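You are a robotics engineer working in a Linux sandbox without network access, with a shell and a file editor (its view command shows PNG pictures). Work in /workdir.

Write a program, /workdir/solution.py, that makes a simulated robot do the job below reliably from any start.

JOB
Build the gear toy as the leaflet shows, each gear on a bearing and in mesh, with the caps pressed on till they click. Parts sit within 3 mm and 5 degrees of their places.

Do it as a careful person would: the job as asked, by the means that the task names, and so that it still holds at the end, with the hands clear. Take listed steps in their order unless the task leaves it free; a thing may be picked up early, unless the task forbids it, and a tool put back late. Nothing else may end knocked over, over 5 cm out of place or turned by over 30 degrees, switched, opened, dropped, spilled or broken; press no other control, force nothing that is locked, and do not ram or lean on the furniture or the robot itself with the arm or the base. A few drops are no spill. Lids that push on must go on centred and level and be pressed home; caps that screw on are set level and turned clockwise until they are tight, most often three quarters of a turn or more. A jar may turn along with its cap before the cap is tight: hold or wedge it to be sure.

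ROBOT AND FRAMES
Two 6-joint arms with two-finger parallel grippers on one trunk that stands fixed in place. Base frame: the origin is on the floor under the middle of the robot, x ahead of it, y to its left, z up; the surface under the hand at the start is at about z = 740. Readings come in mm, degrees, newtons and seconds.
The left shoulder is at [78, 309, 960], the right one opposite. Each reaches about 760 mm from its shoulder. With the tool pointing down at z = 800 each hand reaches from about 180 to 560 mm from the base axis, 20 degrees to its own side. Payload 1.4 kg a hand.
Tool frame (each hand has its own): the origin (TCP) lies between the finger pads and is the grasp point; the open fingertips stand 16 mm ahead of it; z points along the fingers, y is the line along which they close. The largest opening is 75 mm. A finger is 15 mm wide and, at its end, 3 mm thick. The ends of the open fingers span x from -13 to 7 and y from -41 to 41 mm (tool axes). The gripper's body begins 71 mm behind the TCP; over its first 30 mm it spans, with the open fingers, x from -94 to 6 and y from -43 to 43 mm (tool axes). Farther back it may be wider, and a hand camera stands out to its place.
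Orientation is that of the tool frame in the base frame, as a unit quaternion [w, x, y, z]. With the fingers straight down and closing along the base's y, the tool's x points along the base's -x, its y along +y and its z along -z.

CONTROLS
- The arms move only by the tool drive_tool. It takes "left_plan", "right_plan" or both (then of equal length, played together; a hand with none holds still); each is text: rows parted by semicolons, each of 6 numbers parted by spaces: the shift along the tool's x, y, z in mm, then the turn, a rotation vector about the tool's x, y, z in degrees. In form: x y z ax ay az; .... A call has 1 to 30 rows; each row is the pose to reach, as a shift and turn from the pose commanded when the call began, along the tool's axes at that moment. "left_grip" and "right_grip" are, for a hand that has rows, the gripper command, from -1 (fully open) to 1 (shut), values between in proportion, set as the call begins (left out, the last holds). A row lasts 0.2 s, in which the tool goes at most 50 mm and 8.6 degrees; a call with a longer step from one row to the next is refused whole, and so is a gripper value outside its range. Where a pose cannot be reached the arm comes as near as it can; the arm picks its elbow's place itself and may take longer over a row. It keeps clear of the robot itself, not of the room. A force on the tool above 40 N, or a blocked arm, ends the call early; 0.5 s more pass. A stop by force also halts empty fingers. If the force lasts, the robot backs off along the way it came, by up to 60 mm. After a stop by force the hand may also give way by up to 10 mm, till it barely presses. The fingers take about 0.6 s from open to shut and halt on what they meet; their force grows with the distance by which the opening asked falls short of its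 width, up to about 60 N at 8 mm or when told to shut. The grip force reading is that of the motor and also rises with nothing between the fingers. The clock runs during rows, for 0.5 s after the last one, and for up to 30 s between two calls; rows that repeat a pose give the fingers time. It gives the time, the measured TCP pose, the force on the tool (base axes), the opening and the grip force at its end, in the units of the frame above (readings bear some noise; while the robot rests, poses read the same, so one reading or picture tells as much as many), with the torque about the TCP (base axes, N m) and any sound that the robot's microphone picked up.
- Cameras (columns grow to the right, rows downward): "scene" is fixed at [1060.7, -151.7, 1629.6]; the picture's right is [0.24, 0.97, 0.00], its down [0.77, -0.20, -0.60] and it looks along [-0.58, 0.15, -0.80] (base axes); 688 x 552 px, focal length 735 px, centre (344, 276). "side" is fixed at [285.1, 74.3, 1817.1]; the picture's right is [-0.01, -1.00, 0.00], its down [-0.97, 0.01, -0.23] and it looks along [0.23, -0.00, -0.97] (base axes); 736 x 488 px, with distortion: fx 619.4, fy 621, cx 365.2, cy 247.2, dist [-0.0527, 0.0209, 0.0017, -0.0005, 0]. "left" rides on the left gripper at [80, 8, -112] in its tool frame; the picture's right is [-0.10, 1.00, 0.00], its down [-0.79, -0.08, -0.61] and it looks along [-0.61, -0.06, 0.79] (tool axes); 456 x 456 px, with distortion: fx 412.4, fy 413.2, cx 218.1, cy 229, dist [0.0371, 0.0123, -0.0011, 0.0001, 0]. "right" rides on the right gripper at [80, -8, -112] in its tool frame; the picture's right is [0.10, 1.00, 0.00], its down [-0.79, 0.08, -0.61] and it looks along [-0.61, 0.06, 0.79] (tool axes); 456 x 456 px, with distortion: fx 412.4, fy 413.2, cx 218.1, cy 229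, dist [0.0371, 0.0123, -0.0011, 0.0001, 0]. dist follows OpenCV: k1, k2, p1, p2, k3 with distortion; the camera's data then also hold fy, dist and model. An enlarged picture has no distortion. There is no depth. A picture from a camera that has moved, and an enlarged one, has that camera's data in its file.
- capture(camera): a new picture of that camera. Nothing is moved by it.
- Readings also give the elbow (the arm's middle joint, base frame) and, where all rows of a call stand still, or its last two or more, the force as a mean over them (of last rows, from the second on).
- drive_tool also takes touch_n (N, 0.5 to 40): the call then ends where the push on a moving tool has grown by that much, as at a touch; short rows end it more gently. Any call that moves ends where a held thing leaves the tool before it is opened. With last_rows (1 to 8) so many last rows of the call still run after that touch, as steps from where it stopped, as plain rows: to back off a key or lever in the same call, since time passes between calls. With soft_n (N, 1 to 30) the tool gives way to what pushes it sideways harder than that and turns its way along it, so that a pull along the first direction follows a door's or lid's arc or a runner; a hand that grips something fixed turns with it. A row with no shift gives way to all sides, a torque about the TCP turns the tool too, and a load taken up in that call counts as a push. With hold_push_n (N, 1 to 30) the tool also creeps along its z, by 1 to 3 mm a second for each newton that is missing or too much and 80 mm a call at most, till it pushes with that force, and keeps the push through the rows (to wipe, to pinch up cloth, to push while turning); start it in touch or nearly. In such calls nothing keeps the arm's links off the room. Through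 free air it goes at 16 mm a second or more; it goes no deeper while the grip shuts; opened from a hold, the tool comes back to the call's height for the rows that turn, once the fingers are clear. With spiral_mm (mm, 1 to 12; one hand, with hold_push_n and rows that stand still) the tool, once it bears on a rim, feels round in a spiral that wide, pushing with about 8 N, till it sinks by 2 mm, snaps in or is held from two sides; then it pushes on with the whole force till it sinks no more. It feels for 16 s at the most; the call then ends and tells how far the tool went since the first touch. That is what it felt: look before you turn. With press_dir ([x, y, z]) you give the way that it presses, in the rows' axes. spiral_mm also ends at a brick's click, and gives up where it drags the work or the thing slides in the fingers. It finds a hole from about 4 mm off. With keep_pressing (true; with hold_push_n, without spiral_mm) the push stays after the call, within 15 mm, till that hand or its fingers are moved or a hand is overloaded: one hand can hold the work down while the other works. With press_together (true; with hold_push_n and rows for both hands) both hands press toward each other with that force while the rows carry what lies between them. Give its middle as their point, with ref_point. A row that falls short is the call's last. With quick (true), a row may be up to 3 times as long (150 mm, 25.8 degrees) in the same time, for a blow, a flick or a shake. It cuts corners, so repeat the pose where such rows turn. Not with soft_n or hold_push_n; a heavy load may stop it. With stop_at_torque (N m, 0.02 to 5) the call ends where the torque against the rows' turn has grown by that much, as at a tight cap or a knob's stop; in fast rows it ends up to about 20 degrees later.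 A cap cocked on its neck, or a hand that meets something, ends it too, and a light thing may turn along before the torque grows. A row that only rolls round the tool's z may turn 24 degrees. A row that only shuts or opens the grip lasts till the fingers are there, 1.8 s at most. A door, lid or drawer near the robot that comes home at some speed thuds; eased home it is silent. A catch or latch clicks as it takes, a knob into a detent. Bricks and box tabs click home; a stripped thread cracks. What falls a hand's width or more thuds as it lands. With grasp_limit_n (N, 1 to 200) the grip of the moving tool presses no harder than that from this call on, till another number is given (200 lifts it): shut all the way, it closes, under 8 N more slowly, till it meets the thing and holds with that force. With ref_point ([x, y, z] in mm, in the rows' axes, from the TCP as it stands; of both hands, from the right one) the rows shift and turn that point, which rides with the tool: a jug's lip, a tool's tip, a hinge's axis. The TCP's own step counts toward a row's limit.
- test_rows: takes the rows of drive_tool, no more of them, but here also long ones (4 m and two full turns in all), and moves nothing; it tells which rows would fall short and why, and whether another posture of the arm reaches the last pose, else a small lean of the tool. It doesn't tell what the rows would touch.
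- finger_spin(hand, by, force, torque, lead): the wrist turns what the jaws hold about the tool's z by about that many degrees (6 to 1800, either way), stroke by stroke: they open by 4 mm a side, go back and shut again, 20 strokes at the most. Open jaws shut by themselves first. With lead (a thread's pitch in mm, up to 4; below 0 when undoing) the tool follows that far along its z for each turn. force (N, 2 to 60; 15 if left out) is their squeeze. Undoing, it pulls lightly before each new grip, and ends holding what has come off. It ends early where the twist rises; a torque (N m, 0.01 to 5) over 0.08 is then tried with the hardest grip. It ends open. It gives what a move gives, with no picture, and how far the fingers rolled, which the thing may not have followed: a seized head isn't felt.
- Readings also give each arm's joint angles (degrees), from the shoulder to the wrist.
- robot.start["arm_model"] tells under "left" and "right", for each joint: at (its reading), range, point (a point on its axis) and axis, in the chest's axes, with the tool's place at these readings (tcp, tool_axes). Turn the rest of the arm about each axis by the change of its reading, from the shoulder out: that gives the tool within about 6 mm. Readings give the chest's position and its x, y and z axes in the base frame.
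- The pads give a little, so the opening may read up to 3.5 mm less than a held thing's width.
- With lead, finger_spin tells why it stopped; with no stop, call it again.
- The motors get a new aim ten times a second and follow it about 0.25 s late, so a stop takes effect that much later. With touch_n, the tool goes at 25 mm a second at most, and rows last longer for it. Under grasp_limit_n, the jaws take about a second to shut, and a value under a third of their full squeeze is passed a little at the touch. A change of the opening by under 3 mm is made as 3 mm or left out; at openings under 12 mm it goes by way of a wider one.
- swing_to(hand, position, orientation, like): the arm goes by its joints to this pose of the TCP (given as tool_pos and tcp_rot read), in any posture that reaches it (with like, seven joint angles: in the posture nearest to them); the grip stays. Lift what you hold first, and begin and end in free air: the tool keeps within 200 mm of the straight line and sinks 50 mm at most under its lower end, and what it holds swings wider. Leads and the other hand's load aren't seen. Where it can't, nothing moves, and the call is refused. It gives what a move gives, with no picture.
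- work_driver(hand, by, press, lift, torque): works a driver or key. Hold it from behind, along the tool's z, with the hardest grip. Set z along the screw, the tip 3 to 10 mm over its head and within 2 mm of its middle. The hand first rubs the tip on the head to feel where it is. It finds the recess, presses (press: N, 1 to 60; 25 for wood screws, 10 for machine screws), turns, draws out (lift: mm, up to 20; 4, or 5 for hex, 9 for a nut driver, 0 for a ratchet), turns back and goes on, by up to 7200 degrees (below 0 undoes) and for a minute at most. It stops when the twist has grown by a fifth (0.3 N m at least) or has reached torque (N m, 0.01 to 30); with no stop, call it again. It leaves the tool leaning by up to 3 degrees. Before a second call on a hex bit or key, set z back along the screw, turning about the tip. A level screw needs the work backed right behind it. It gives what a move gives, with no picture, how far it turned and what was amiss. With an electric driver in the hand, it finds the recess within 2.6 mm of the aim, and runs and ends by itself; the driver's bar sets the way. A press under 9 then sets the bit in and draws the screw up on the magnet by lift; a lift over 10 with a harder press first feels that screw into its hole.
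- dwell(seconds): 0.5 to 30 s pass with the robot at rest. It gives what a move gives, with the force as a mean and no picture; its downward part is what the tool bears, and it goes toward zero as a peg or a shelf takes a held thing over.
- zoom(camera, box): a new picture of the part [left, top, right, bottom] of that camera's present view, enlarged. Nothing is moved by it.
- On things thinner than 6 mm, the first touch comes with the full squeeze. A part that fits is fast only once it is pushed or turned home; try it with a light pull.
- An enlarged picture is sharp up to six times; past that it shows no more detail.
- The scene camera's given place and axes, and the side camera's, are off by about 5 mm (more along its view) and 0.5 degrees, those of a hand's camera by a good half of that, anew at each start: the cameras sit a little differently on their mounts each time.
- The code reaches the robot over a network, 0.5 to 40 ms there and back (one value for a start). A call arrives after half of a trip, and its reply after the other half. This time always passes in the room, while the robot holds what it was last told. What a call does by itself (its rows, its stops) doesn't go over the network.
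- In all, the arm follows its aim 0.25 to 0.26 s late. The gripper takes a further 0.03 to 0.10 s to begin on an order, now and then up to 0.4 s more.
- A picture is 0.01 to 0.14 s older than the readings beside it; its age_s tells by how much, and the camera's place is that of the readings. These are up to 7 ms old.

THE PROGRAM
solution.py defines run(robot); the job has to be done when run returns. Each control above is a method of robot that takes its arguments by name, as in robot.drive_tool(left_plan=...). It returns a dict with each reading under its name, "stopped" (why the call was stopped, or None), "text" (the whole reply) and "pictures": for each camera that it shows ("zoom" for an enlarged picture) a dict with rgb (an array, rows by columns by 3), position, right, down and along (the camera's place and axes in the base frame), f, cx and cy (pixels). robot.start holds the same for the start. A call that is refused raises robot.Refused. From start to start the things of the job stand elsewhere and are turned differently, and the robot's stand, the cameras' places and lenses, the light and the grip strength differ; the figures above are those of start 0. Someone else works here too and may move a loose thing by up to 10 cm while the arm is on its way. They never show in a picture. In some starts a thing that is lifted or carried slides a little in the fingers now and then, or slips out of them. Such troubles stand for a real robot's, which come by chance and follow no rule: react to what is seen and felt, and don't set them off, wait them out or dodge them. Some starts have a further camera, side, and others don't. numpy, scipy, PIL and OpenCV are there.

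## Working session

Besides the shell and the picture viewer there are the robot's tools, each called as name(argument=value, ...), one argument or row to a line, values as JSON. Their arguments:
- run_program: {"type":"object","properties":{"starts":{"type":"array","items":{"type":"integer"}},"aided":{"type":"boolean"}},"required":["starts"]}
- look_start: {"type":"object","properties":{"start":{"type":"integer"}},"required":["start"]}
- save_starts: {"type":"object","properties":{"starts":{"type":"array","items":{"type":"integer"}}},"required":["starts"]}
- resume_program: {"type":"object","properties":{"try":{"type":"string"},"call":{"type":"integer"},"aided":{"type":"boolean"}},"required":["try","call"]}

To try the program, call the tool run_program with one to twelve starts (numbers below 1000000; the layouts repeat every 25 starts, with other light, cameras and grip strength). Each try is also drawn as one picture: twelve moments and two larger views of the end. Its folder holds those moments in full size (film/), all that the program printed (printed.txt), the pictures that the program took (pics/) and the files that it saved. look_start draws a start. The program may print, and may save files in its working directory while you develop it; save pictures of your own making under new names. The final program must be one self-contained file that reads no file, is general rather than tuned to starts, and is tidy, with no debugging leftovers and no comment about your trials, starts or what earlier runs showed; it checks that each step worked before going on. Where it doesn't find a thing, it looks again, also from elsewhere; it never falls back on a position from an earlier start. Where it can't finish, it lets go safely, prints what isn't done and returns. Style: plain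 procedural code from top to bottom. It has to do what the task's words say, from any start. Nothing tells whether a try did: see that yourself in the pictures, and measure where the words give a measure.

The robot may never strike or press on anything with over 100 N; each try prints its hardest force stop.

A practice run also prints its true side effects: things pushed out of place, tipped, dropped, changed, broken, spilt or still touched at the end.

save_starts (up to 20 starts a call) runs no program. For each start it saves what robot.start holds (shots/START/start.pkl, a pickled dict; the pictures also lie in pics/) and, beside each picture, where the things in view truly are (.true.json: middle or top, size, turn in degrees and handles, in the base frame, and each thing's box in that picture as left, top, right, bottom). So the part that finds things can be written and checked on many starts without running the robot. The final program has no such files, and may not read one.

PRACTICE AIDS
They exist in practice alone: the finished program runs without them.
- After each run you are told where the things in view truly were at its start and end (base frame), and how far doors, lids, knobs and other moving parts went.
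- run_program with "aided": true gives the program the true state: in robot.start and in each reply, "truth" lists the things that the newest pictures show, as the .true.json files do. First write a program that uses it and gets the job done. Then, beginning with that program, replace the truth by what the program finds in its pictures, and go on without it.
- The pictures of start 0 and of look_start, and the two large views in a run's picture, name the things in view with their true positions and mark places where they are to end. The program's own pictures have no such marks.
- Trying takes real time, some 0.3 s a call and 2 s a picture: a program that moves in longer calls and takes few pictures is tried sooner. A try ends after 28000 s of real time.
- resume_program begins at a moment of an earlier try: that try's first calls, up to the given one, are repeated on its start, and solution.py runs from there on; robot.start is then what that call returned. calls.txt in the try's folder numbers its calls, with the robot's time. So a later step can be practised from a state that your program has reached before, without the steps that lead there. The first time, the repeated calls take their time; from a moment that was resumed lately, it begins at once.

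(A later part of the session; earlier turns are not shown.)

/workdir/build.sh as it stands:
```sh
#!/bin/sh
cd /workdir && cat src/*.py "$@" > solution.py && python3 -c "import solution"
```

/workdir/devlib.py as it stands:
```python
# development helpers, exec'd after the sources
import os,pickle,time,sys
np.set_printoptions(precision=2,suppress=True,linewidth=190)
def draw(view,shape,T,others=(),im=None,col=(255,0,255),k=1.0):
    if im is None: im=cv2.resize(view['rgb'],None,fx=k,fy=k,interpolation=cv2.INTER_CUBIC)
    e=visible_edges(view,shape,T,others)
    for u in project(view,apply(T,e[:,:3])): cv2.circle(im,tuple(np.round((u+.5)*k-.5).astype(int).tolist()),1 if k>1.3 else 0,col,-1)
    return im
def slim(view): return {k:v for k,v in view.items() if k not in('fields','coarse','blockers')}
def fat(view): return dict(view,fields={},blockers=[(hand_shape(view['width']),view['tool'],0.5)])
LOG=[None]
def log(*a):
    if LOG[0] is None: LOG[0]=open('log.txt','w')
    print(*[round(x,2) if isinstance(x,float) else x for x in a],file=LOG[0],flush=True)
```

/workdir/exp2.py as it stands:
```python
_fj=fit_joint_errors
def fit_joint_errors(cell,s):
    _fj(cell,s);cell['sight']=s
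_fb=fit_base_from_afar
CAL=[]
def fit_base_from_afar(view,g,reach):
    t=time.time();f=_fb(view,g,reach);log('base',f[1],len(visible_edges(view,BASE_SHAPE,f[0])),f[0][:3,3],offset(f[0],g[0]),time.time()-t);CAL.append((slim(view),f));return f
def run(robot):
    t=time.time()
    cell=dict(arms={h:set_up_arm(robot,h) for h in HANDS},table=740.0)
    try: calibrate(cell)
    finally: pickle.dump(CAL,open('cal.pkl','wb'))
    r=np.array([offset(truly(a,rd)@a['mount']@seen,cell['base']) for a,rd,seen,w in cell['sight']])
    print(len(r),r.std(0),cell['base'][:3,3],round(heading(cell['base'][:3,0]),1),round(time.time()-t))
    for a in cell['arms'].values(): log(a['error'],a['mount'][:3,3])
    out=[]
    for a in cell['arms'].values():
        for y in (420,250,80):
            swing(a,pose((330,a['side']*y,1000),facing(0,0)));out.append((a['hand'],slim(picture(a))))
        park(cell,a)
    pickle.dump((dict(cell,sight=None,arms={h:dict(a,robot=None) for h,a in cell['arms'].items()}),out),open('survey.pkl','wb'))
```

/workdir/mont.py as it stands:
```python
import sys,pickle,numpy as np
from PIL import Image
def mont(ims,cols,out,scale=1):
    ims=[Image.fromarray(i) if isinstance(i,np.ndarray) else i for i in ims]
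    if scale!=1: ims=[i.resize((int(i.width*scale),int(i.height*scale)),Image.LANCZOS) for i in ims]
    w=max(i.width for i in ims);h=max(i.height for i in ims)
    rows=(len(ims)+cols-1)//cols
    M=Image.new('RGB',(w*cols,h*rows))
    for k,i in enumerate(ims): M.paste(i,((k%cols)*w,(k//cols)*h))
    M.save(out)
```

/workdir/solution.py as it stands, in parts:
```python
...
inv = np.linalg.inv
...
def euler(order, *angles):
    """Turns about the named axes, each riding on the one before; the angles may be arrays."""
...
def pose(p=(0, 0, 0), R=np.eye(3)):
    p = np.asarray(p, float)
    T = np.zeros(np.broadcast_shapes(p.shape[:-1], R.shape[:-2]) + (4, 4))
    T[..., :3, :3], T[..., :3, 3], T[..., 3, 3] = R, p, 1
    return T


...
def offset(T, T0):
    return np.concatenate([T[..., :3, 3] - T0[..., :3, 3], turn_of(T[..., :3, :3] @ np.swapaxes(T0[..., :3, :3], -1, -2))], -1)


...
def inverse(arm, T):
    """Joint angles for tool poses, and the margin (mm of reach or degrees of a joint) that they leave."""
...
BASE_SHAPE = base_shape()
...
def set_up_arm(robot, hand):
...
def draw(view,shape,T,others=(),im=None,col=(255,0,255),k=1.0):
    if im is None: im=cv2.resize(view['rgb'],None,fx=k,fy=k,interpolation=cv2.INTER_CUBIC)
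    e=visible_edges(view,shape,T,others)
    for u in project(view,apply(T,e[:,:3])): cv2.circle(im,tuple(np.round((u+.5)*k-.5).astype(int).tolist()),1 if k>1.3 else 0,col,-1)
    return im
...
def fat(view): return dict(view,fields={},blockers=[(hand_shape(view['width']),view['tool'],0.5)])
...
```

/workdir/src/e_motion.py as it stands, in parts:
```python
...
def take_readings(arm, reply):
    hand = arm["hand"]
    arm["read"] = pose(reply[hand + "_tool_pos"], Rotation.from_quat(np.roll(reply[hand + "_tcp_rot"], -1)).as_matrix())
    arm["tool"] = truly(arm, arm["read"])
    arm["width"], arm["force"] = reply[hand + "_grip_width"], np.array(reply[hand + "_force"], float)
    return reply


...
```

run_program(
  starts=[1,2,4,7,8,9,11,12],
)

```text
start 1: the program crashed; ended at 4 s after 4 calls; force stops 0; side effects: none; picture: runs/008_start1/film.png
truly, at the start (base frame, mm): gear toy base middle [542.0, 99.0, 798.0], turned -90.0 degrees; skate bearing middle [552.0, -61.0, 760.0], turned -90.0 degrees; double gear middle [650.0, 240.0, 762.0], turned 13.0 degrees; axle spacer middle [662.0, 97.0, 754.0], turned -70.0 degrees; skate bearing middle [540.0, -106.0, 760.0], turned -90.0 degrees; double gear middle [489.0, 283.0, 762.0], turned 120.0 degrees; axle spacer middle [629.0, -30.0, 760.0], turned -124.0 degrees; skate bearing middle [553.0, -151.0, 760.0], turned -90.0 degrees; double gear middle [529.0, 456.0, 762.0], turned -91.0 degrees; axle spacer middle [642.0, -289.0, 748.0], turned -9.0 degrees; skate bearing middle [541.0, -196.0, 760.0], turned -90.0 degrees; double gear middle [670.0, 441.0, 762.0], turned -116.0 degrees; axle spacer middle [498.0, -139.0, 771.0], turned 126.0 degrees; skate bearing middle [553.0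, -241.0, 760.0], turned -90.0 degrees; crank gear middle [397.0, 408.0, 768.0], turned -156.0 degrees; axle cap middle [349.0, -49.0, 749.0], turned 50.0 degrees
truly, at the end (base frame, mm): gear toy base middle [542.0, 99.0, 798.0], turned -90.0 degrees; skate bearing middle [552.0, -61.0, 760.0], turned -90.0 degrees; double gear middle [650.0, 240.0, 762.0], turned 13.0 degrees; axle spacer middle [662.0, 97.0, 754.0], turned -70.0 degrees; skate bearing middle [540.0, -106.0, 760.0], turned -90.0 degrees; double gear middle [489.0, 283.0, 762.0], turned 120.0 degrees; axle spacer middle [629.0, -30.0, 760.0], turned -124.0 degrees; skate bearing middle [553.0, -151.0, 760.0], turned -90.0 degrees; double gear middle [529.0, 456.0, 762.0], turned -91.0 degrees; axle spacer middle [642.0, -289.0, 748.0], turned -9.0 degrees; skate bearing middle [541.0, -196.0, 760.0], turned -90.0 degrees; double gear middle [670.0, 441.0, 762.0], turned -116.0 degrees; axle spacer middle [498.0, -139.0, 771.0], turned 126.0 degrees; skate bearing middle [553.0, -241.0, 760.0], turned -90.0 degrees; crank gear middle [397.0, 408.0, 768.0], turned -156.0 degrees; axle cap middle [349.0, -49.0, 749.0], turned 50.0 degrees
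Traceback (most recent call last):
  File "solution.py", line 722, in run
    try: calibrate(cell)
         ~~~~~~~~~^^^^^^
  File "solution.py", line 677, in calibrate
    view, fit = find_base(cell, arm)
                ~~~~~~~~~^^^^^^^^^^^
  File "solution.py", line 616, in find_base
    view = picture(arm)
  File "solution.py", line 566, in picture
    reply = take_readings(arm, arm["robot"].zoom(camera=arm["hand"], box=[int(v) for v in corners]))
  File "solution.py", line 480, in take_readings
    arm["read"] = pose(reply[hand + "_tool_pos"], Rotation.from_quat(np.roll(reply[hand + "_tcp_rot"], -1)).as_matrix())
                       ~~~~~^^^^^^^^^^^^^^^^^^^^
KeyError: 'right_tool_pos'

start 2: the program crashed; ended at 4 s after 4 calls; force stops 0; side effects: none; picture: runs/008_start2/film.png
truly, at the start (base frame, mm): gear toy base middle [540.0, 0.0, 798.0], turned -90.0 degrees; skate bearing middle [550.0, -160.0, 760.0], turned -90.0 degrees; double gear middle [647.0, 149.0, 762.0], turned 5.0 degrees; axle spacer middle [620.0, -182.0, 754.0], turned 1.0 degrees; skate bearing middle [538.0, -205.0, 760.0], turned -90.0 degrees; double gear middle [492.0, 177.0, 762.0], turned 37.0 degrees; axle spacer middle [642.0, 0.0, 760.0], turned -135.0 degrees; skate bearing middle [550.0, -250.0, 760.0], turned -90.0 degrees; double gear middle [533.0, 287.0, 762.0], turned 74.0 degrees; axle spacer middle [651.0, -242.0, 765.0], turned 99.0 degrees; skate bearing middle [538.0, -295.0, 760.0], turned -90.0 degrees; double gear middle [632.0, 364.0, 762.0], turned -43.0 degrees; axle spacer middle [508.0, -349.0, 771.0], turned 20.0 degrees; skate bearing middle [550.0, -340.0, 760.0], turned -90.0 degrees; crank gear middle [427.0, 381.0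, 766.0], turned 63.0 degrees; axle cap middle [475.0, -155.0, 756.0], turned 129.0 degrees
truly, at the end (base frame, mm): gear toy base middle [540.0, 0.0, 798.0], turned -90.0 degrees; skate bearing middle [550.0, -160.0, 760.0], turned -90.0 degrees; double gear middle [647.0, 149.0, 762.0], turned 5.0 degrees; axle spacer middle [620.0, -182.0, 754.0], turned 1.0 degrees; skate bearing middle [538.0, -205.0, 760.0], turned -90.0 degrees; double gear middle [492.0, 177.0, 762.0], turned 37.0 degrees; axle spacer middle [642.0, 0.0, 760.0], turned -135.0 degrees; skate bearing middle [550.0, -250.0, 760.0], turned -90.0 degrees; double gear middle [533.0, 287.0, 762.0], turned 74.0 degrees; axle spacer middle [651.0, -242.0, 765.0], turned 99.0 degrees; skate bearing middle [538.0, -295.0, 760.0], turned -90.0 degrees; double gear middle [632.0, 364.0, 762.0], turned -43.0 degrees; axle spacer middle [508.0, -349.0, 771.0], turned 20.0 degrees; skate bearing middle [550.0, -340.0, 760.0], turned -90.0 degrees; crank gear middle [427.0, 381.0, 766.0], turned 63.0 degrees; axle cap middle [475.0, -155.0, 756.0], turned 129.0 degrees
Traceback (most recent call last):
  File "solution.py", line 722, in run
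    try: calibrate(cell)
         ~~~~~~~~~^^^^^^
  File "solution.py", line 677, in calibrate
    view, fit = find_base(cell, arm)
                ~~~~~~~~~^^^^^^^^^^^
  File "solution.py", line 616, in find_base
    view = picture(arm)
  File "solution.py", line 566, in picture
    reply = take_readings(arm, arm["robot"].zoom(camera=arm["hand"], box=[int(v) for v in corners]))
  File "solution.py", line 480, in take_readings
    arm["read"] = pose(reply[hand + "_tool_pos"], Rotation.from_quat(np.roll(reply[hand + "_tcp_rot"], -1)).as_matrix())
                       ~~~~~^^^^^^^^^^^^^^^^^^^^
KeyError: 'right_tool_pos'

start 4: the program crashed; ended at 4 s after 4 calls; force stops 0; side effects: none; picture: runs/008_start4/film.png
truly, at the start (base frame, mm): gear toy base middle [540.0, -50.0, 798.0], turned -90.0 degrees; skate bearing middle [550.0, -210.0, 760.0], turned -90.0 degrees; double gear middle [665.0, -20.0, 762.0], turned 2.0 degrees; axle spacer middle [665.0, -148.0, 754.0], turned -30.0 degrees; skate bearing middle [538.0, -255.0, 760.0], turned -90.0 degrees; double gear middle [349.0, 109.0, 753.0], turned 168.0 degrees; axle spacer middle [701.0, -240.0, 748.0], turned -90.0 degrees; skate bearing middle [550.0, -300.0, 760.0], turned -90.0 degrees; double gear middle [555.0, 257.0, 762.0], turned 77.0 degrees; axle spacer middle [680.0, -311.0, 765.0], turned -15.0 degrees; skate bearing middle [538.0, -345.0, 760.0], turned -90.0 degrees; double gear middle [694.0, 305.0, 761.0], turned -13.0 degrees; axle spacer middle [594.0, -329.0, 771.0], turned 8.0 degrees; skate bearing middle [550.0, -390.0, 760.0], turned -90.0 degrees; crank gear middle [402.0, 227.0, 768.0], turned 6.0 degrees; axle cap middle [336.0, -243.0, 747.0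], turned 69.0 degrees
truly, at the end (base frame, mm): gear toy base middle [540.0, -50.0, 798.0], turned -90.0 degrees; skate bearing middle [550.0, -210.0, 760.0], turned -90.0 degrees; double gear middle [665.0, -20.0, 762.0], turned 2.0 degrees; axle spacer middle [665.0, -148.0, 754.0], turned -30.0 degrees; skate bearing middle [538.0, -255.0, 760.0], turned -90.0 degrees; double gear middle [349.0, 109.0, 753.0], turned 168.0 degrees; axle spacer middle [701.0, -240.0, 748.0], turned -90.0 degrees; skate bearing middle [550.0, -300.0, 760.0], turned -90.0 degrees; double gear middle [555.0, 257.0, 762.0], turned 77.0 degrees; axle spacer middle [680.0, -311.0, 765.0], turned -15.0 degrees; skate bearing middle [538.0, -345.0, 760.0], turned -90.0 degrees; double gear middle [694.0, 305.0, 761.0], turned -13.0 degrees; axle spacer middle [594.0, -329.0, 771.0], turned 8.0 degrees; skate bearing middle [550.0, -390.0, 760.0], turned -90.0 degrees; crank gear middle [402.0, 227.0, 768.0], turned 6.0 degrees; axle cap middle [336.0, -243.0, 747.0], turned 69.0 degrees
Traceback (most recent call last):
  File "solution.py", line 722, in run
    try: calibrate(cell)
         ~~~~~~~~~^^^^^^
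  File "solution.py", line 677, in calibrate
    view, fit = find_base(cell, arm)
                ~~~~~~~~~^^^^^^^^^^^
  File "solution.py", line 616, in find_base
    view = picture(arm)
  File "solution.py", line 566, in picture
    reply = take_readings(arm, arm["robot"].zoom(camera=arm["hand"], box=[int(v) for v in corners]))
  File "solution.py", line 480, in take_readings
    arm["read"] = pose(reply[hand + "_tool_pos"], Rotation.from_quat(np.roll(reply[hand + "_tcp_rot"], -1)).as_matrix())
                       ~~~~~^^^^^^^^^^^^^^^^^^^^
KeyError: 'right_tool_pos'

start 7: the program crashed; ended at 3 s after 4 calls; force stops 0; side effects: none; picture: runs/008_start7/film.png
truly, at the start (base frame, mm): gear toy base middle [540.0, 50.0, 798.0], turned -90.0 degrees; skate bearing middle [550.0, -110.0, 760.0], turned -90.0 degrees; double gear middle [647.0, 70.0, 762.0], turned -46.0 degrees; axle spacer middle [678.0, -1.0, 754.0], turned 144.0 degrees; skate bearing middle [538.0, -155.0, 760.0], turned -90.0 degrees; double gear middle [478.0, 242.0, 762.0], turned -152.0 degrees; axle spacer middle [503.0, -82.0, 760.0], turned -1.0 degrees; skate bearing middle [550.0, -200.0, 760.0], turned -90.0 degrees; double gear middle [502.0, 341.0, 762.0], turned 175.0 degrees; axle spacer middle [669.0, -308.0, 765.0], turned 167.0 degrees; skate bearing middle [538.0, -245.0, 760.0], turned -90.0 degrees; double gear middle [584.0, 412.0, 762.0], turned 162.0 degrees; axle spacer middle [495.0, -330.0, 762.0], turned -88.0 degrees; skate bearing middle [550.0, -290.0, 760.0], turned -90.0 degrees; crank gear middle [410.0, 409.0, 768.0], turned 1.0 degrees; axle cap middle [421.0, -150.0, 756.0], turned -90.0 degrees
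truly, at the end (base frame, mm): gear toy base middle [540.0, 50.0, 798.0], turned -90.0 degrees; skate bearing middle [550.0, -110.0, 760.0], turned -90.0 degrees; double gear middle [647.0, 70.0, 762.0], turned -46.0 degrees; axle spacer middle [678.0, -1.0, 754.0], turned 144.0 degrees; skate bearing middle [538.0, -155.0, 760.0], turned -90.0 degrees; double gear middle [478.0, 242.0, 762.0], turned -152.0 degrees; axle spacer middle [503.0, -82.0, 760.0], turned -1.0 degrees; skate bearing middle [550.0, -200.0, 760.0], turned -90.0 degrees; double gear middle [502.0, 341.0, 762.0], turned 175.0 degrees; axle spacer middle [669.0, -308.0, 765.0], turned 167.0 degrees; skate bearing middle [538.0, -245.0, 760.0], turned -90.0 degrees; double gear middle [584.0, 412.0, 762.0], turned 162.0 degrees; axle spacer middle [495.0, -330.0, 762.0], turned -88.0 degrees; skate bearing middle [550.0, -290.0, 760.0], turned -90.0 degrees; crank gear middle [410.0, 409.0, 768.0], turned 1.0 degrees; axle cap middle [421.0, -150.0, 756.0], turned -90.0 degrees
Traceback (most recent call last):
  File "solution.py", line 722, in run
    try: calibrate(cell)
         ~~~~~~~~~^^^^^^
  File "solution.py", line 677, in calibrate
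    view, fit = find_base(cell, arm)
                ~~~~~~~~~^^^^^^^^^^^
  File "solution.py", line 616, in find_base
    view = picture(arm)
  File "solution.py", line 566, in picture
    reply = take_readings(arm, arm["robot"].zoom(camera=arm["hand"], box=[int(v) for v in corners]))
  File "solution.py", line 480, in take_readings
    arm["read"] = pose(reply[hand + "_tool_pos"], Rotation.from_quat(np.roll(reply[hand + "_tcp_rot"], -1)).as_matrix())
                       ~~~~~^^^^^^^^^^^^^^^^^^^^
KeyError: 'right_tool_pos'

start 8: the program crashed; ended at 4 s after 4 calls; force stops 0; side effects: none; picture: runs/008_start8/film.png
truly, at the start (base frame, mm): gear toy base middle [596.0, -8.0, 798.0], turned 113.0 degrees; skate bearing middle [550.0, -160.0, 760.0], turned -90.0 degrees; double gear middle [644.0, 190.0, 762.0], turned -117.0 degrees; axle spacer middle [670.0, -189.0, 754.0], turned -95.0 degrees; skate bearing middle [538.0, -205.0, 760.0], turned -90.0 degrees; double gear middle [446.0, 159.0, 762.0], turned 4.0 degrees; axle spacer middle [614.0, -198.0, 760.0], turned -65.0 degrees; skate bearing middle [550.0, -250.0, 760.0], turned -90.0 degrees; double gear middle [540.0, 240.0, 762.0], turned -16.0 degrees; axle spacer middle [674.0, -271.0, 765.0], turned -130.0 degrees; skate bearing middle [538.0, -295.0, 760.0], turned -90.0 degrees; double gear middle [677.0, 336.0, 762.0], turned 134.0 degrees; axle spacer middle [624.0, -378.0, 762.0], turned -171.0 degrees; skate bearing middle [550.0, -340.0, 760.0], turned -90.0 degrees; crank gear middle [432.0, 378.0, 766.0], turned 102.0 degrees; axle cap middle [308.0, -184.0, 747.0], turned -156.0 degrees
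truly, at the end (base frame, mm): gear toy base middle [596.0, -8.0, 798.0], turned 113.0 degrees; skate bearing middle [550.0, -160.0, 760.0], turned -90.0 degrees; double gear middle [644.0, 190.0, 762.0], turned -117.0 degrees; axle spacer middle [670.0, -189.0, 754.0], turned -95.0 degrees; skate bearing middle [538.0, -205.0, 760.0], turned -90.0 degrees; double gear middle [446.0, 159.0, 762.0], turned 4.0 degrees; axle spacer middle [614.0, -198.0, 760.0], turned -65.0 degrees; skate bearing middle [550.0, -250.0, 760.0], turned -90.0 degrees; double gear middle [540.0, 240.0, 762.0], turned -16.0 degrees; axle spacer middle [674.0, -271.0, 765.0], turned -130.0 degrees; skate bearing middle [538.0, -295.0, 760.0], turned -90.0 degrees; double gear middle [677.0, 336.0, 762.0], turned 134.0 degrees; axle spacer middle [624.0, -378.0, 762.0], turned -171.0 degrees; skate bearing middle [550.0, -340.0, 760.0], turned -90.0 degrees; crank gear middle [432.0, 378.0, 766.0], turned 102.0 degrees; axle cap middle [308.0, -184.0, 747.0], turned -156.0 degrees
Traceback (most recent call last):
  File "solution.py", line 722, in run
    try: calibrate(cell)
         ~~~~~~~~~^^^^^^
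  File "solution.py", line 677, in calibrate
    view, fit = find_base(cell, arm)
                ~~~~~~~~~^^^^^^^^^^^
  File "solution.py", line 616, in find_base
    view = picture(arm)
  File "solution.py", line 566, in picture
    reply = take_readings(arm, arm["robot"].zoom(camera=arm["hand"], box=[int(v) for v in corners]))
  File "solution.py", line 480, in take_readings
    arm["read"] = pose(reply[hand + "_tool_pos"], Rotation.from_quat(np.roll(reply[hand + "_tcp_rot"], -1)).as_matrix())
                       ~~~~~^^^^^^^^^^^^^^^^^^^^
KeyError: 'right_tool_pos'

start 9: the program crashed; ended at 4 s after 4 calls; force stops 0; side effects: none; picture: runs/008_start9/film.png
truly, at the start (base frame, mm): gear toy base middle [540.0, 50.0, 798.0], turned -90.0 degrees; skate bearing middle [550.0, -110.0, 760.0], turned -90.0 degrees; double gear middle [640.0, 134.0, 762.0], turned -100.0 degrees; axle spacer middle [685.0, -163.0, 754.0], turned 49.0 degrees; skate bearing middle [538.0, -155.0, 760.0], turned -90.0 degrees; double gear middle [367.0, 241.0, 758.0], turned -113.0 degrees; axle spacer middle [620.0, 37.0, 760.0], turned 126.0 degrees; skate bearing middle [550.0, -200.0, 760.0], turned -90.0 degrees; double gear middle [540.0, 290.0, 762.0], turned -16.0 degrees; axle spacer middle [637.0, -245.0, 765.0], turned 9.0 degrees; skate bearing middle [538.0, -245.0, 760.0], turned -90.0 degrees; double gear middle [595.0, 407.0, 762.0], turned -31.0 degrees; axle spacer middle [488.0, -94.0, 771.0], turned 176.0 degrees; skate bearing middle [550.0, -290.0, 760.0], turned -90.0 degrees; crank gear middle [435.0, 437.0, 765.0], turned -117.0 degrees; axle cap middle [353.0, -83.0, 747.0], turned 45.0 degrees
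truly, at the end (base frame, mm): gear toy base middle [540.0, 50.0, 798.0], turned -90.0 degrees; skate bearing middle [550.0, -110.0, 760.0], turned -90.0 degrees; double gear middle [640.0, 134.0, 762.0], turned -100.0 degrees; axle spacer middle [685.0, -163.0, 754.0], turned 49.0 degrees; skate bearing middle [538.0, -155.0, 760.0], turned -90.0 degrees; double gear middle [367.0, 241.0, 758.0], turned -113.0 degrees; axle spacer middle [620.0, 37.0, 760.0], turned 126.0 degrees; skate bearing middle [550.0, -200.0, 760.0], turned -90.0 degrees; double gear middle [540.0, 290.0, 762.0], turned -16.0 degrees; axle spacer middle [637.0, -245.0, 765.0], turned 9.0 degrees; skate bearing middle [538.0, -245.0, 760.0], turned -90.0 degrees; double gear middle [595.0, 407.0, 762.0], turned -31.0 degrees; axle spacer middle [488.0, -94.0, 771.0], turned 176.0 degrees; skate bearing middle [550.0, -290.0, 760.0], turned -90.0 degrees; crank gear middle [435.0, 437.0, 765.0], turned -117.0 degrees; axle cap middle [353.0, -83.0, 747.0], turned 45.0 degrees
Traceback (most recent call last):
  File "solution.py", line 722, in run
    try: calibrate(cell)
         ~~~~~~~~~^^^^^^
  File "solution.py", line 677, in calibrate
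    view, fit = find_base(cell, arm)
                ~~~~~~~~~^^^^^^^^^^^
  File "solution.py", line 616, in find_base
    view = picture(arm)
  File "solution.py", line 566, in picture
    reply = take_readings(arm, arm["robot"].zoom(camera=arm["hand"], box=[int(v) for v in corners]))
  File "solution.py", line 480, in take_readings
    arm["read"] = pose(reply[hand + "_tool_pos"], Rotation.from_quat(np.roll(reply[hand + "_tcp_rot"], -1)).as_matrix())
                       ~~~~~^^^^^^^^^^^^^^^^^^^^
KeyError: 'right_tool_pos'

start 11: the program crashed; ended at 4 s after 4 calls; force stops 0; side effects: none; picture: runs/008_start11/film.png
truly, at the start (base frame, mm): gear toy base middle [540.0, -50.0, 798.0], turned -90.0 degrees; skate bearing middle [550.0, -210.0, 760.0], turned -90.0 degrees; double gear middle [664.0, 28.0, 762.0], turned 84.0 degrees; axle spacer middle [689.0, -194.0, 754.0], turned -151.0 degrees; skate bearing middle [538.0, -255.0, 760.0], turned -90.0 degrees; double gear middle [360.0, 168.0, 757.0], turned -55.0 degrees; axle spacer middle [647.0, -76.0, 760.0], turned -57.0 degrees; skate bearing middle [550.0, -300.0, 760.0], turned -90.0 degrees; double gear middle [540.0, 190.0, 762.0], turned -16.0 degrees; axle spacer middle [605.0, -413.0, 765.0], turned 5.0 degrees; skate bearing middle [538.0, -345.0, 760.0], turned -90.0 degrees; double gear middle [660.0, 315.0, 762.0], turned -41.0 degrees; axle spacer middle [627.0, -316.0, 771.0], turned 7.0 degrees; skate bearing middle [550.0, -390.0, 760.0], turned -90.0 degrees; crank gear middle [461.0, 334.0, 765.0], turned -152.0 degrees; axle cap middle [404.0, -251.0, 756.0], turned -121.0 degrees
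truly, at the end (base frame, mm): gear toy base middle [540.0, -50.0, 798.0], turned -90.0 degrees; skate bearing middle [550.0, -210.0, 760.0], turned -90.0 degrees; double gear middle [664.0, 28.0, 762.0], turned 84.0 degrees; axle spacer middle [689.0, -194.0, 754.0], turned -151.0 degrees; skate bearing middle [538.0, -255.0, 760.0], turned -90.0 degrees; double gear middle [360.0, 168.0, 757.0], turned -55.0 degrees; axle spacer middle [647.0, -76.0, 760.0], turned -57.0 degrees; skate bearing middle [550.0, -300.0, 760.0], turned -90.0 degrees; double gear middle [540.0, 190.0, 762.0], turned -16.0 degrees; axle spacer middle [605.0, -413.0, 765.0], turned 5.0 degrees; skate bearing middle [538.0, -345.0, 760.0], turned -90.0 degrees; double gear middle [660.0, 315.0, 762.0], turned -41.0 degrees; axle spacer middle [627.0, -316.0, 771.0], turned 7.0 degrees; skate bearing middle [550.0, -390.0, 760.0], turned -90.0 degrees; crank gear middle [461.0, 334.0, 765.0], turned -152.0 degrees; axle cap middle [404.0, -251.0, 756.0], turned -121.0 degrees
Traceback (most recent call last):
  File "solution.py", line 722, in run
    try: calibrate(cell)
         ~~~~~~~~~^^^^^^
  File "solution.py", line 677, in calibrate
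    view, fit = find_base(cell, arm)
                ~~~~~~~~~^^^^^^^^^^^
  File "solution.py", line 616, in find_base
    view = picture(arm)
  File "solution.py", line 566, in picture
    reply = take_readings(arm, arm["robot"].zoom(camera=arm["hand"], box=[int(v) for v in corners]))
  File "solution.py", line 480, in take_readings
    arm["read"] = pose(reply[hand + "_tool_pos"], Rotation.from_quat(np.roll(reply[hand + "_tcp_rot"], -1)).as_matrix())
                       ~~~~~^^^^^^^^^^^^^^^^^^^^
KeyError: 'right_tool_pos'

start 12: the program crashed; ended at 4 s after 4 calls; force stops 0; side effects: none; picture: runs/008_start12/film.png
truly, at the start (base frame, mm): gear toy base middle [540.0, 50.0, 798.0], turned -90.0 degrees; skate bearing middle [550.0, -110.0, 760.0], turned -90.0 degrees; double gear middle [659.0, 111.0, 762.0], turned 30.0 degrees; axle spacer middle [671.0, -29.0, 754.0], turned -173.0 degrees; skate bearing middle [538.0, -155.0, 760.0], turned -90.0 degrees; double gear middle [426.0, 232.0, 762.0], turned 109.0 degrees; axle spacer middle [667.0, -138.0, 760.0], turned -28.0 degrees; skate bearing middle [550.0, -200.0, 760.0], turned -90.0 degrees; double gear middle [634.0, 318.0, 762.0], turned 6.0 degrees; axle spacer middle [592.0, -249.0, 765.0], turned -111.0 degrees; skate bearing middle [538.0, -245.0, 760.0], turned -90.0 degrees; double gear middle [527.0, 390.0, 762.0], turned -115.0 degrees; axle spacer middle [510.0, -278.0, 771.0], turned 83.0 degrees; skate bearing middle [550.0, -290.0, 760.0], turned -90.0 degrees; crank gear middle [398.0, 317.0, 768.0], turned 90.0 degrees; axle cap middle [411.0, -145.0, 756.0], turned -41.0 degrees
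truly, at the end (base frame, mm): gear toy base middle [540.0, 50.0, 798.0], turned -90.0 degrees; skate bearing middle [550.0, -110.0, 760.0], turned -90.0 degrees; double gear middle [659.0, 111.0, 762.0], turned 30.0 degrees; axle spacer middle [671.0, -29.0, 754.0], turned -173.0 degrees; skate bearing middle [538.0, -155.0, 760.0], turned -90.0 degrees; double gear middle [426.0, 232.0, 762.0], turned 109.0 degrees; axle spacer middle [667.0, -138.0, 760.0], turned -28.0 degrees; skate bearing middle [550.0, -200.0, 760.0], turned -90.0 degrees; double gear middle [634.0, 318.0, 762.0], turned 6.0 degrees; axle spacer middle [592.0, -249.0, 765.0], turned -111.0 degrees; skate bearing middle [538.0, -245.0, 760.0], turned -90.0 degrees; double gear middle [527.0, 390.0, 762.0], turned -115.0 degrees; axle spacer middle [510.0, -278.0, 771.0], turned 83.0 degrees; skate bearing middle [550.0, -290.0, 760.0], turned -90.0 degrees; crank gear middle [398.0, 317.0, 768.0], turned 90.0 degrees; axle cap middle [411.0, -145.0, 756.0], turned -41.0 degrees
Traceback (most recent call last):
  File "solution.py", line 722, in run
    try: calibrate(cell)
         ~~~~~~~~~^^^^^^
  File "solution.py", line 677, in calibrate
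    view, fit = find_base(cell, arm)
                ~~~~~~~~~^^^^^^^^^^^
  File "solution.py", line 616, in find_base
    view = picture(arm)
  File "solution.py", line 566, in picture
    reply = take_readings(arm, arm["robot"].zoom(camera=arm["hand"], box=[int(v) for v in corners]))
  File "solution.py", line 480, in take_readings
    arm["read"] = pose(reply[hand + "_tool_pos"], Rotation.from_quat(np.roll(reply[hand + "_tcp_rot"], -1)).as_matrix())
                       ~~~~~^^^^^^^^^^^^^^^^^^^^
KeyError: 'right_tool_pos'
```

```bash
cd /workdir && python3 - <<'EOF'
s=open('src/e_motion.py').read()
s=s.replace('''    reply = take_readings(arm, arm["robot"].zoom(camera=arm["hand"], box=[int(v) for v in corners]))
    shot = reply["pictures"]["zoom"]
''','''    shot = arm["robot"].zoom(camera=arm["hand"], box=[int(v) for v in corners])["pictures"]["zoom"]
''')
open('src/e_motion.py','w').write(s)
EOF
rm -rf runs/008_*; ./build.sh devlib.py exp2.py
```

```text
(no output)
```

run_program(
  starts=[4],
)

```text
start 4: the program crashed; ended at 38 s after 48 calls; force stops 0; side effects: none; picture: runs/009_start4/film.png
truly, at the start (base frame, mm): gear toy base middle [540.0, -50.0, 798.0], turned -90.0 degrees; skate bearing middle [550.0, -210.0, 760.0], turned -90.0 degrees; double gear middle [665.0, -20.0, 762.0], turned 2.0 degrees; axle spacer middle [665.0, -148.0, 754.0], turned -30.0 degrees; skate bearing middle [538.0, -255.0, 760.0], turned -90.0 degrees; double gear middle [349.0, 109.0, 753.0], turned 168.0 degrees; axle spacer middle [701.0, -240.0, 748.0], turned -90.0 degrees; skate bearing middle [550.0, -300.0, 760.0], turned -90.0 degrees; double gear middle [555.0, 257.0, 762.0], turned 77.0 degrees; axle spacer middle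 [680.0, -311.0, 765.0], turned -15.0 degrees; skate bearing middle [538.0, -345.0, 760.0], turned -90.0 degrees; double gear middle [694.0, 305.0, 761.0], turned -13.0 degrees; axle spacer middle [594.0, -329.0, 771.0], turned 8.0 degrees; skate bearing middle [550.0, -390.0, 760.0], turned -90.0 degrees; crank gear middle [402.0, 227.0, 768.0], turned 6.0 degrees; axle cap middle [336.0, -243.0, 747.0], turned 69.0 degrees
truly, at the end (base frame, mm): gear toy base middle [540.0, -50.0, 798.0], turned -90.0 degrees; skate bearing middle [550.0, -210.0, 760.0], turned -90.0 degrees; double gear middle [665.0, -20.0, 762.0], turned 2.0 degrees; axle spacer middle [665.0, -148.0, 754.0], turned -30.0 degrees; skate bearing middle [538.0, -255.0, 760.0], turned -90.0 degrees; double gear middle [349.0, 109.0, 753.0], turned 168.0 degrees; axle spacer middle [701.0, -240.0, 748.0], turned -90.0 degrees; skate bearing middle [550.0, -300.0, 760.0], turned -90.0 degrees; double gear middle [555.0, 257.0, 762.0], turned 77.0 degrees; axle spacer middle [680.0, -311.0, 765.0], turned -15.0 degrees; skate bearing middle [538.0, -345.0, 760.0], turned -90.0 degrees; double gear middle [694.0, 305.0, 761.0], turned -13.0 degrees; axle spacer middle [594.0, -329.0, 771.0], turned 8.0 degrees; skate bearing middle [550.0, -390.0, 760.0], turned -90.0 degrees; crank gear middle [402.0, 227.0, 768.0], turned 6.0 degrees; axle cap middle [336.0, -243.0, 747.0], turned 69.0 degrees
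16 [3.83 3.76 4.85 0.57 0.62 0.2 ] [550.74 -60.66 743.23] -91.3 37
Traceback (most recent call last):
  File "solution.py", line 501, in swing
    reply = arm["robot"].swing_to(hand=arm["hand"], position=aim[:3, 3].tolist(),
Refused: it found no way there; nothing moved

During handling of the above exception, another exception occurred:

Traceback (most recent call last):
  File "solution.py", line 729, in run
    swing(a,pose((330,a['side']*y,1000),facing(0,0)));out.append((a['hand'],slim(picture(a))))
    ~~~~~^^^^^^^^^^^^^^^^^^^^^^^^^^^^^^^^^^^^^^^^^^^^
  File "solution.py", line 504, in swing
    raise Trouble("the %s arm cannot swing there (%s)" % (arm["hand"], refusal))
<run_path>.Trouble: the left arm cannot swing there (it found no way there; nothing moved)
```

```bash
cd /workdir && cat runs/009_start4/log.txt; cat > t13.py <<'EOF'
from solution import *
from mont import mont
C=pickle.load(open(sys.argv[1]+'/cal.pkl','rb'))
mont([draw(fat(v),BASE_SHAPE,f[0]) for v,f in C],6,'m1.png',0.7)
EOF
python3 t13.py runs/009_start4
```

```text
base 0.67 400 [540.78 -60.05 752.16] [  4.78  -0.05   3.16   0.17   2.23 179.72] 0.24
base 0.67 499 [543.89 -44.15 749.7 ] [ 0.78  5.53  0.24  0.02 -0.05  0.26] 0.2
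base 0.61 445 [545.71 -43.8  746.37] [ 0.68 -1.62  1.63 -0.63 -0.11 -0.14] 0.14
base 0.63 435 [542.24 -46.05 745.79] [-1.08 -1.04  0.41 -0.45  0.12  0.04] 0.15
base 0.59 433 [543.53 -45.03 744.47] [ 0.6  -0.3  -0.7  -0.02 -0.13 -0.19] 0.14
base 0.72 380 [542.06 -48.01 748.27] [-0.06 -3.3   2.39 -0.38 -0.14  0.07] 0.14
base 0.69 445 [543.45 -46.46 746.37] [ 1.04 -0.62  0.33  0.4   0.11 -0.32] 0.15
base 0.65 458 [542.6  -45.4  745.86] [-0.12  0.15  0.41  0.63  0.35  0.06] 0.14
base 0.66 324 [528.65 -38.15 727.12] [  20.65    1.85  -21.88   -4.03    6.73 -178.83] 0.2
base 0.65 429 [555.56 -66.   743.61] [ 1.79  1.07 -1.74  0.23  0.24  0.06] 0.15
base 0.65 440 [553.45 -69.52 746.89] [-0.36 -2.21  1.96  0.19 -0.35 -0.04] 0.15
base 0.59 489 [550.41 -64.15 744.39] [-1.61 -0.71 -0.39  0.09 -0.31 -0.48] 0.15
base 0.58 430 [552.14 -61.77 745.13] [-0.12  2.15  0.42  0.19 -0.31  0.09] 0.21
base 0.59 429 [549.72 -62.75 745.89] [-1.96  0.04  1.14 -0.17 -0.38 -0.17] 0.15
base 0.61 441 [535.08 -47.   724.1 ] [-16.69  16.02 -20.28   2.19   2.54   0.28] 0.15
base 0.64 404 [552.49 -58.56 746.47] [ 2.26  0.95  3.54 -0.12 -0.35 -0.43] 0.13
[-1.83  0.14  1.15 -2.26  1.3  -0.57] [  80.36   -8.34 -107.44]
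[-0.37 -0.56  1.75 -5.66 -1.01 -4.47] [  84.91    9.58 -114.98]
```

View /workdir/m1.png

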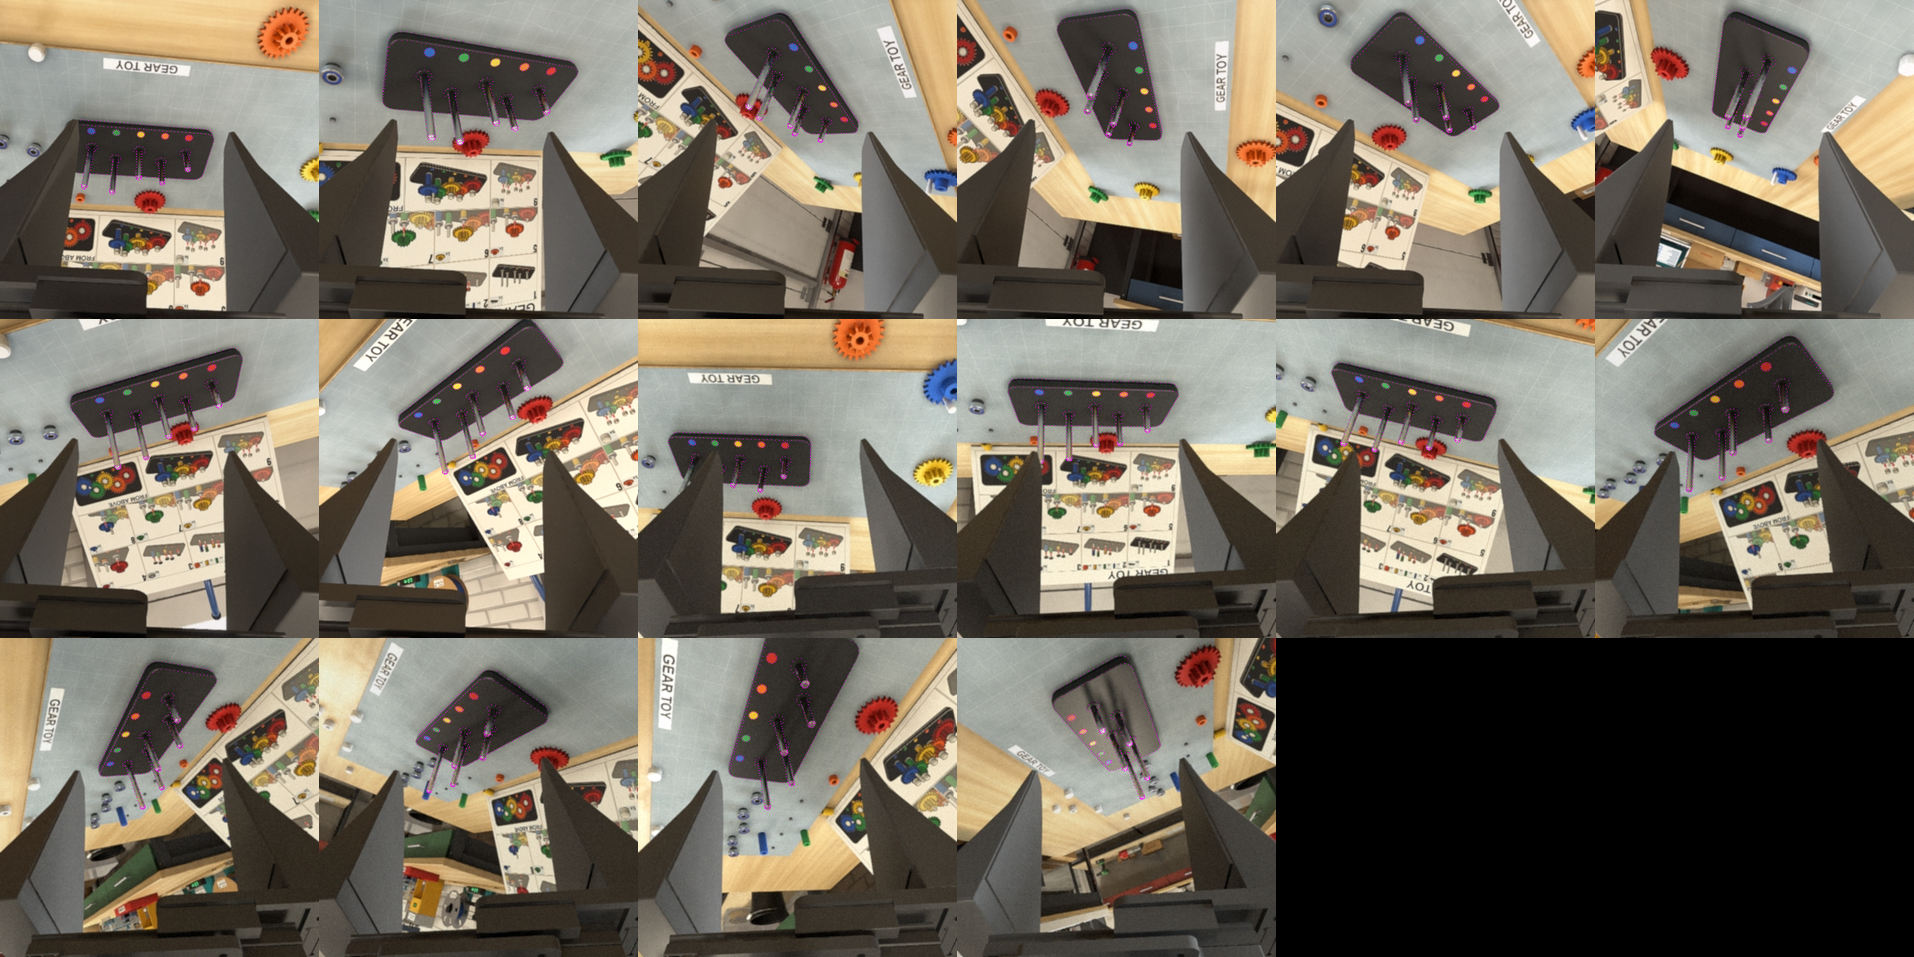

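```bash
cd /workdir && cat > t14.py <<'EOF'
from solution import *
C=pickle.load(open('runs/009_start4/cal.pkl','rb'));s=pickle.load(open('shots/4/start.pkl','rb'))
class R: start=s
B=pose([540,-50,749],euler('Z',-90))
for k,(v,f) in enumerate(C):
    a=set_up_arm(R,'right' if k<8 else 'left');a['mount']=pose([[80.36,-8.34,-107.44],[84.91,9.58,-114.98]][k>=8],a['mount'][:3,:3])
    T=B@inv(inv(v['T'])@f[0])@inv(a['mount']);q=inverse(a,v['read'])[0]
    print(k,q.round(0),'pitch %4.0f'%(90-q[1:4].sum()),inverse(a,T)[0]-q)
EOF
python3 t14.py
```

```text
0 [ 39. -65.  56.  96.  -3.  38.] pitch    4 [ 0.13 -0.88  1.09 -1.2   1.05 -0.06]
1 [ 21. -73.  83.  58.   7.  11.] pitch   22 [-0.66 -1.12  1.31 -0.99  1.29 -0.53]
2 [ 21. -98. 110.  44.   2. -34.] pitch   34 [-0.66 -1.54  1.5  -1.07  1.59 -0.54]
3 [ 14. -78.  78.  68.  10. -55.] pitch   22 [-0.79 -1.34  2.05 -1.94  1.7  -0.62]
4 [ 10. -59.  47.  93.  16. -30.] pitch    9 [-0.61 -0.88  1.2  -1.17  1.41 -0.8 ]
5 [  -2.  -58.   60.   79.   32. -100.] pitch   10 [-0.56 -0.98  2.38 -2.31  1.69 -0.44]
6 [ 43. -92. 105.  47. -19.  57.] pitch   29 [ 0.28 -1.23  1.36 -1.01  0.86 -0.27]
7 [ 56. -62.  66.  76. -34. 101.] pitch   10 [ 0.54 -0.18  0.94 -0.91  0.51  0.55]
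8 [-39. -66.  56.  96.   3. -38.] pitch    4 [-0.9  -4.51  6.03 -6.09 -0.81 -6.03]
9 [-61. -57.  60.  78.  34. -63.] pitch    9 [-1.74 -2.28  3.02 -3.35 -0.38 -7.38]
10 [-49. -81.  96.  49.  17. -51.] pitch   27 [-1.45 -3.38  3.33 -3.65  0.18 -6.58]
11 [-34. -62.  69.  63.   1.   5.] pitch   21 [-0.43 -4.1   5.36 -5.58 -0.37 -6.04]
12 [-30. -85. 100.  45.  -2.  38.] pitch   30 [-0.78 -4.04  3.83 -4.2  -0.2  -5.87]
13 [-10. -58.  61.  77. -31.  40.] pitch    9 [ 0.54 -4.51  6.34 -6.34 -0.85 -5.14]
14 [-33. -39.  24.  96.   0.  37.] pitch   10 [ -0.41  -7.57  10.13 -10.25  -1.08  -5.63]
15 [ -9. -44.  38.  88. -32. 102.] pitch    8 [ 0.3  -6.9  11.84 -9.85 -0.79 -5.67]
```

```bash
cd /workdir && cat > t14.py <<'EOF'
from solution import *
C=pickle.load(open('runs/009_start4/cal.pkl','rb'));s=pickle.load(open('shots/4/start.pkl','rb'))
class R: start=s
B=pose([540,-50,749],euler('Z',-90))
for k,(v,f) in enumerate(C):
    a=set_up_arm(R,'right' if k<8 else 'left');a['mount']=pose([[80.36,-8.34,-107.44],[84.91,9.58,-114.98]][k>=8],a['mount'][:3,:3])
    T=B@inv(inv(v['T'])@f[0])@inv(a['mount']);q=inverse(a,v['read'])[0];Z=euler('Z',q[0]);o=offset(T,v['read'])
    W=lambda T:T[:3,3]-T[:3,:3]@a['tip']
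    print(k,q.round(0),'p%3.0f'%(90-q[1:4].sum()),'tcp',(o[:3]@Z).round(1),'W',((W(T)-W(v['read']))@Z).round(1),'rot',(o[3:]@Z).round(1),'tool',offset(inv(v['read'])@T,np.eye(4)).round(1))
EOF
python3 t14.py
```

```text
0 [ 39. -65.  56.  96.  -3.  38.] p  4 tcp [0.5 3.8 0.8] W [-2.3  0.9  0.8] rot [ 1.  -1.   0.3] tool [ 1.9  3.3 -1.  -1.4 -0.1 -0.1]
1 [ 21. -73.  83.  58.   7.  11.] p 22 tcp [-1.7 -1.2  2. ] W [-4.2 -4.3  1.1] rot [ 1.  -0.9  0.3] tool [ 0.7 -1.1 -2.7 -1.2 -0.7 -0. ]
2 [ 21. -98. 110.  44.   2. -34.] p 34 tcp [-2.5  0.5  0.9] W [-5.8 -3.1 -0.1] rot [ 1.  -1.1  0.7] tool [ 1.   1.3 -2.1 -0.4 -1.6 -0. ]
3 [ 14. -78.  78.  68.  10. -55.] p 22 tcp [-0.7 -0.7 -0.5] W [-4.7 -4.8 -1.4] rot [ 1.3 -1.3  0.4] tool [ 1.   0.3  0.1  0.3 -1.9 -0.1]
4 [ 10. -59.  47.  93.  16. -30.] p  9 tcp [ 0.9 -0.8  1.3] W [-2.2 -4.4  0.9] rot [ 1.3 -1.1  0.4] tool [-0.7 -0.9 -1.3 -0.6 -1.5 -0.5]
5 [  -2.  -58.   60.   79.   32. -100.] p 10 tcp [ 0.2  0.4 -1.4] W [-2.9 -4.1 -3.6] rot [ 1.6 -1.2  0.1] tool [ 0.3  0.1  1.4  1.3 -1.4 -0.5]
6 [ 43. -92. 105.  47. -19.  57.] p 29 tcp [-2.3  4.2  0.4] W [-4.8  1.4 -0.3] rot [ 0.6 -0.8  0.9] tool [ 3.9  0.4 -2.8 -1.3  0.3 -0.2]
7 [ 56. -62.  66.  76. -34. 101.] p 10 tcp [ 0.6  5.5 -3.2] W [-0.8  3.8 -2.9] rot [ 0.6 -0.5  0.2] tool [ 6.3 -1.1 -0.5 -0.3  0.7  0.2]
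8 [-39. -66.  56.  96.   3. -38.] p  4 tcp [  3.8 -11.6   1.3] W [-12.4  -5.8   1.9] rot [-1.5 -4.8  5. ] tool [  4.1 -11.4  -1.5   3.7  -2.9  -5.3]
9 [-61. -57.  60.  78.  34. -63.] p  9 tcp [  8.5 -16.3   2.8] W [ -6.  -12.8   3. ] rot [-1.6 -6.7  4.2] tool [  7.4 -13.6 -10.3   3.1  -0.6  -7.4]
10 [-49. -81.  96.  49.  17. -51.] p 27 tcp [  3.5 -12.2   9.4] W [-11.3  -8.3   4.4] rot [-2.9 -5.6  4.2] tool [  2.9 -11.7 -10.2   3.5  -1.8  -6.5]
11 [-34. -62.  69.  63.   1.   5.] p 21 tcp [ 0.2 -9.   6.4] W [-12.6  -3.    4.8] rot [-2.7 -4.4  5. ] tool [-3.1 -8.6 -6.1  0.4 -4.3 -5.7]
12 [-30. -85. 100.  45.  -2.  38.] p 30 tcp [-3.3 -9.3  8.2] W [-13.6  -4.2   4.9] rot [-3.4 -4.2  4.1] tool [-7.  -6.8 -8.4 -2.  -3.9 -5.1]
13 [-10. -58.  61.  77. -31.  40.] p  9 tcp [-2.6 -1.1  5.3] W [-12.9   3.9   3.5] rot [-1.7 -1.8  4.7] tool [-1.1 -4.1 -4.3 -1.9 -3.7 -3.2]
14 [-33. -39.  24.  96.   0.  37.] p 10 tcp [  9.3 -10.2  16.4] W [-11.4  -3.4  16.8] rot [-2.4 -7.7  4.8] tool [-15.6  -1.  -14.6  -3.3  -7.   -5.2]
15 [ -9. -44.  38.  88. -32. 102.] p  8 tcp [-6.2  0.9  3.6] W [-15.9   2.4   0.9] rot [-1.6 -1.9  4.9] tool [-2.7 -5.2 -4.2 -4.4 -0.1 -3.3]
```

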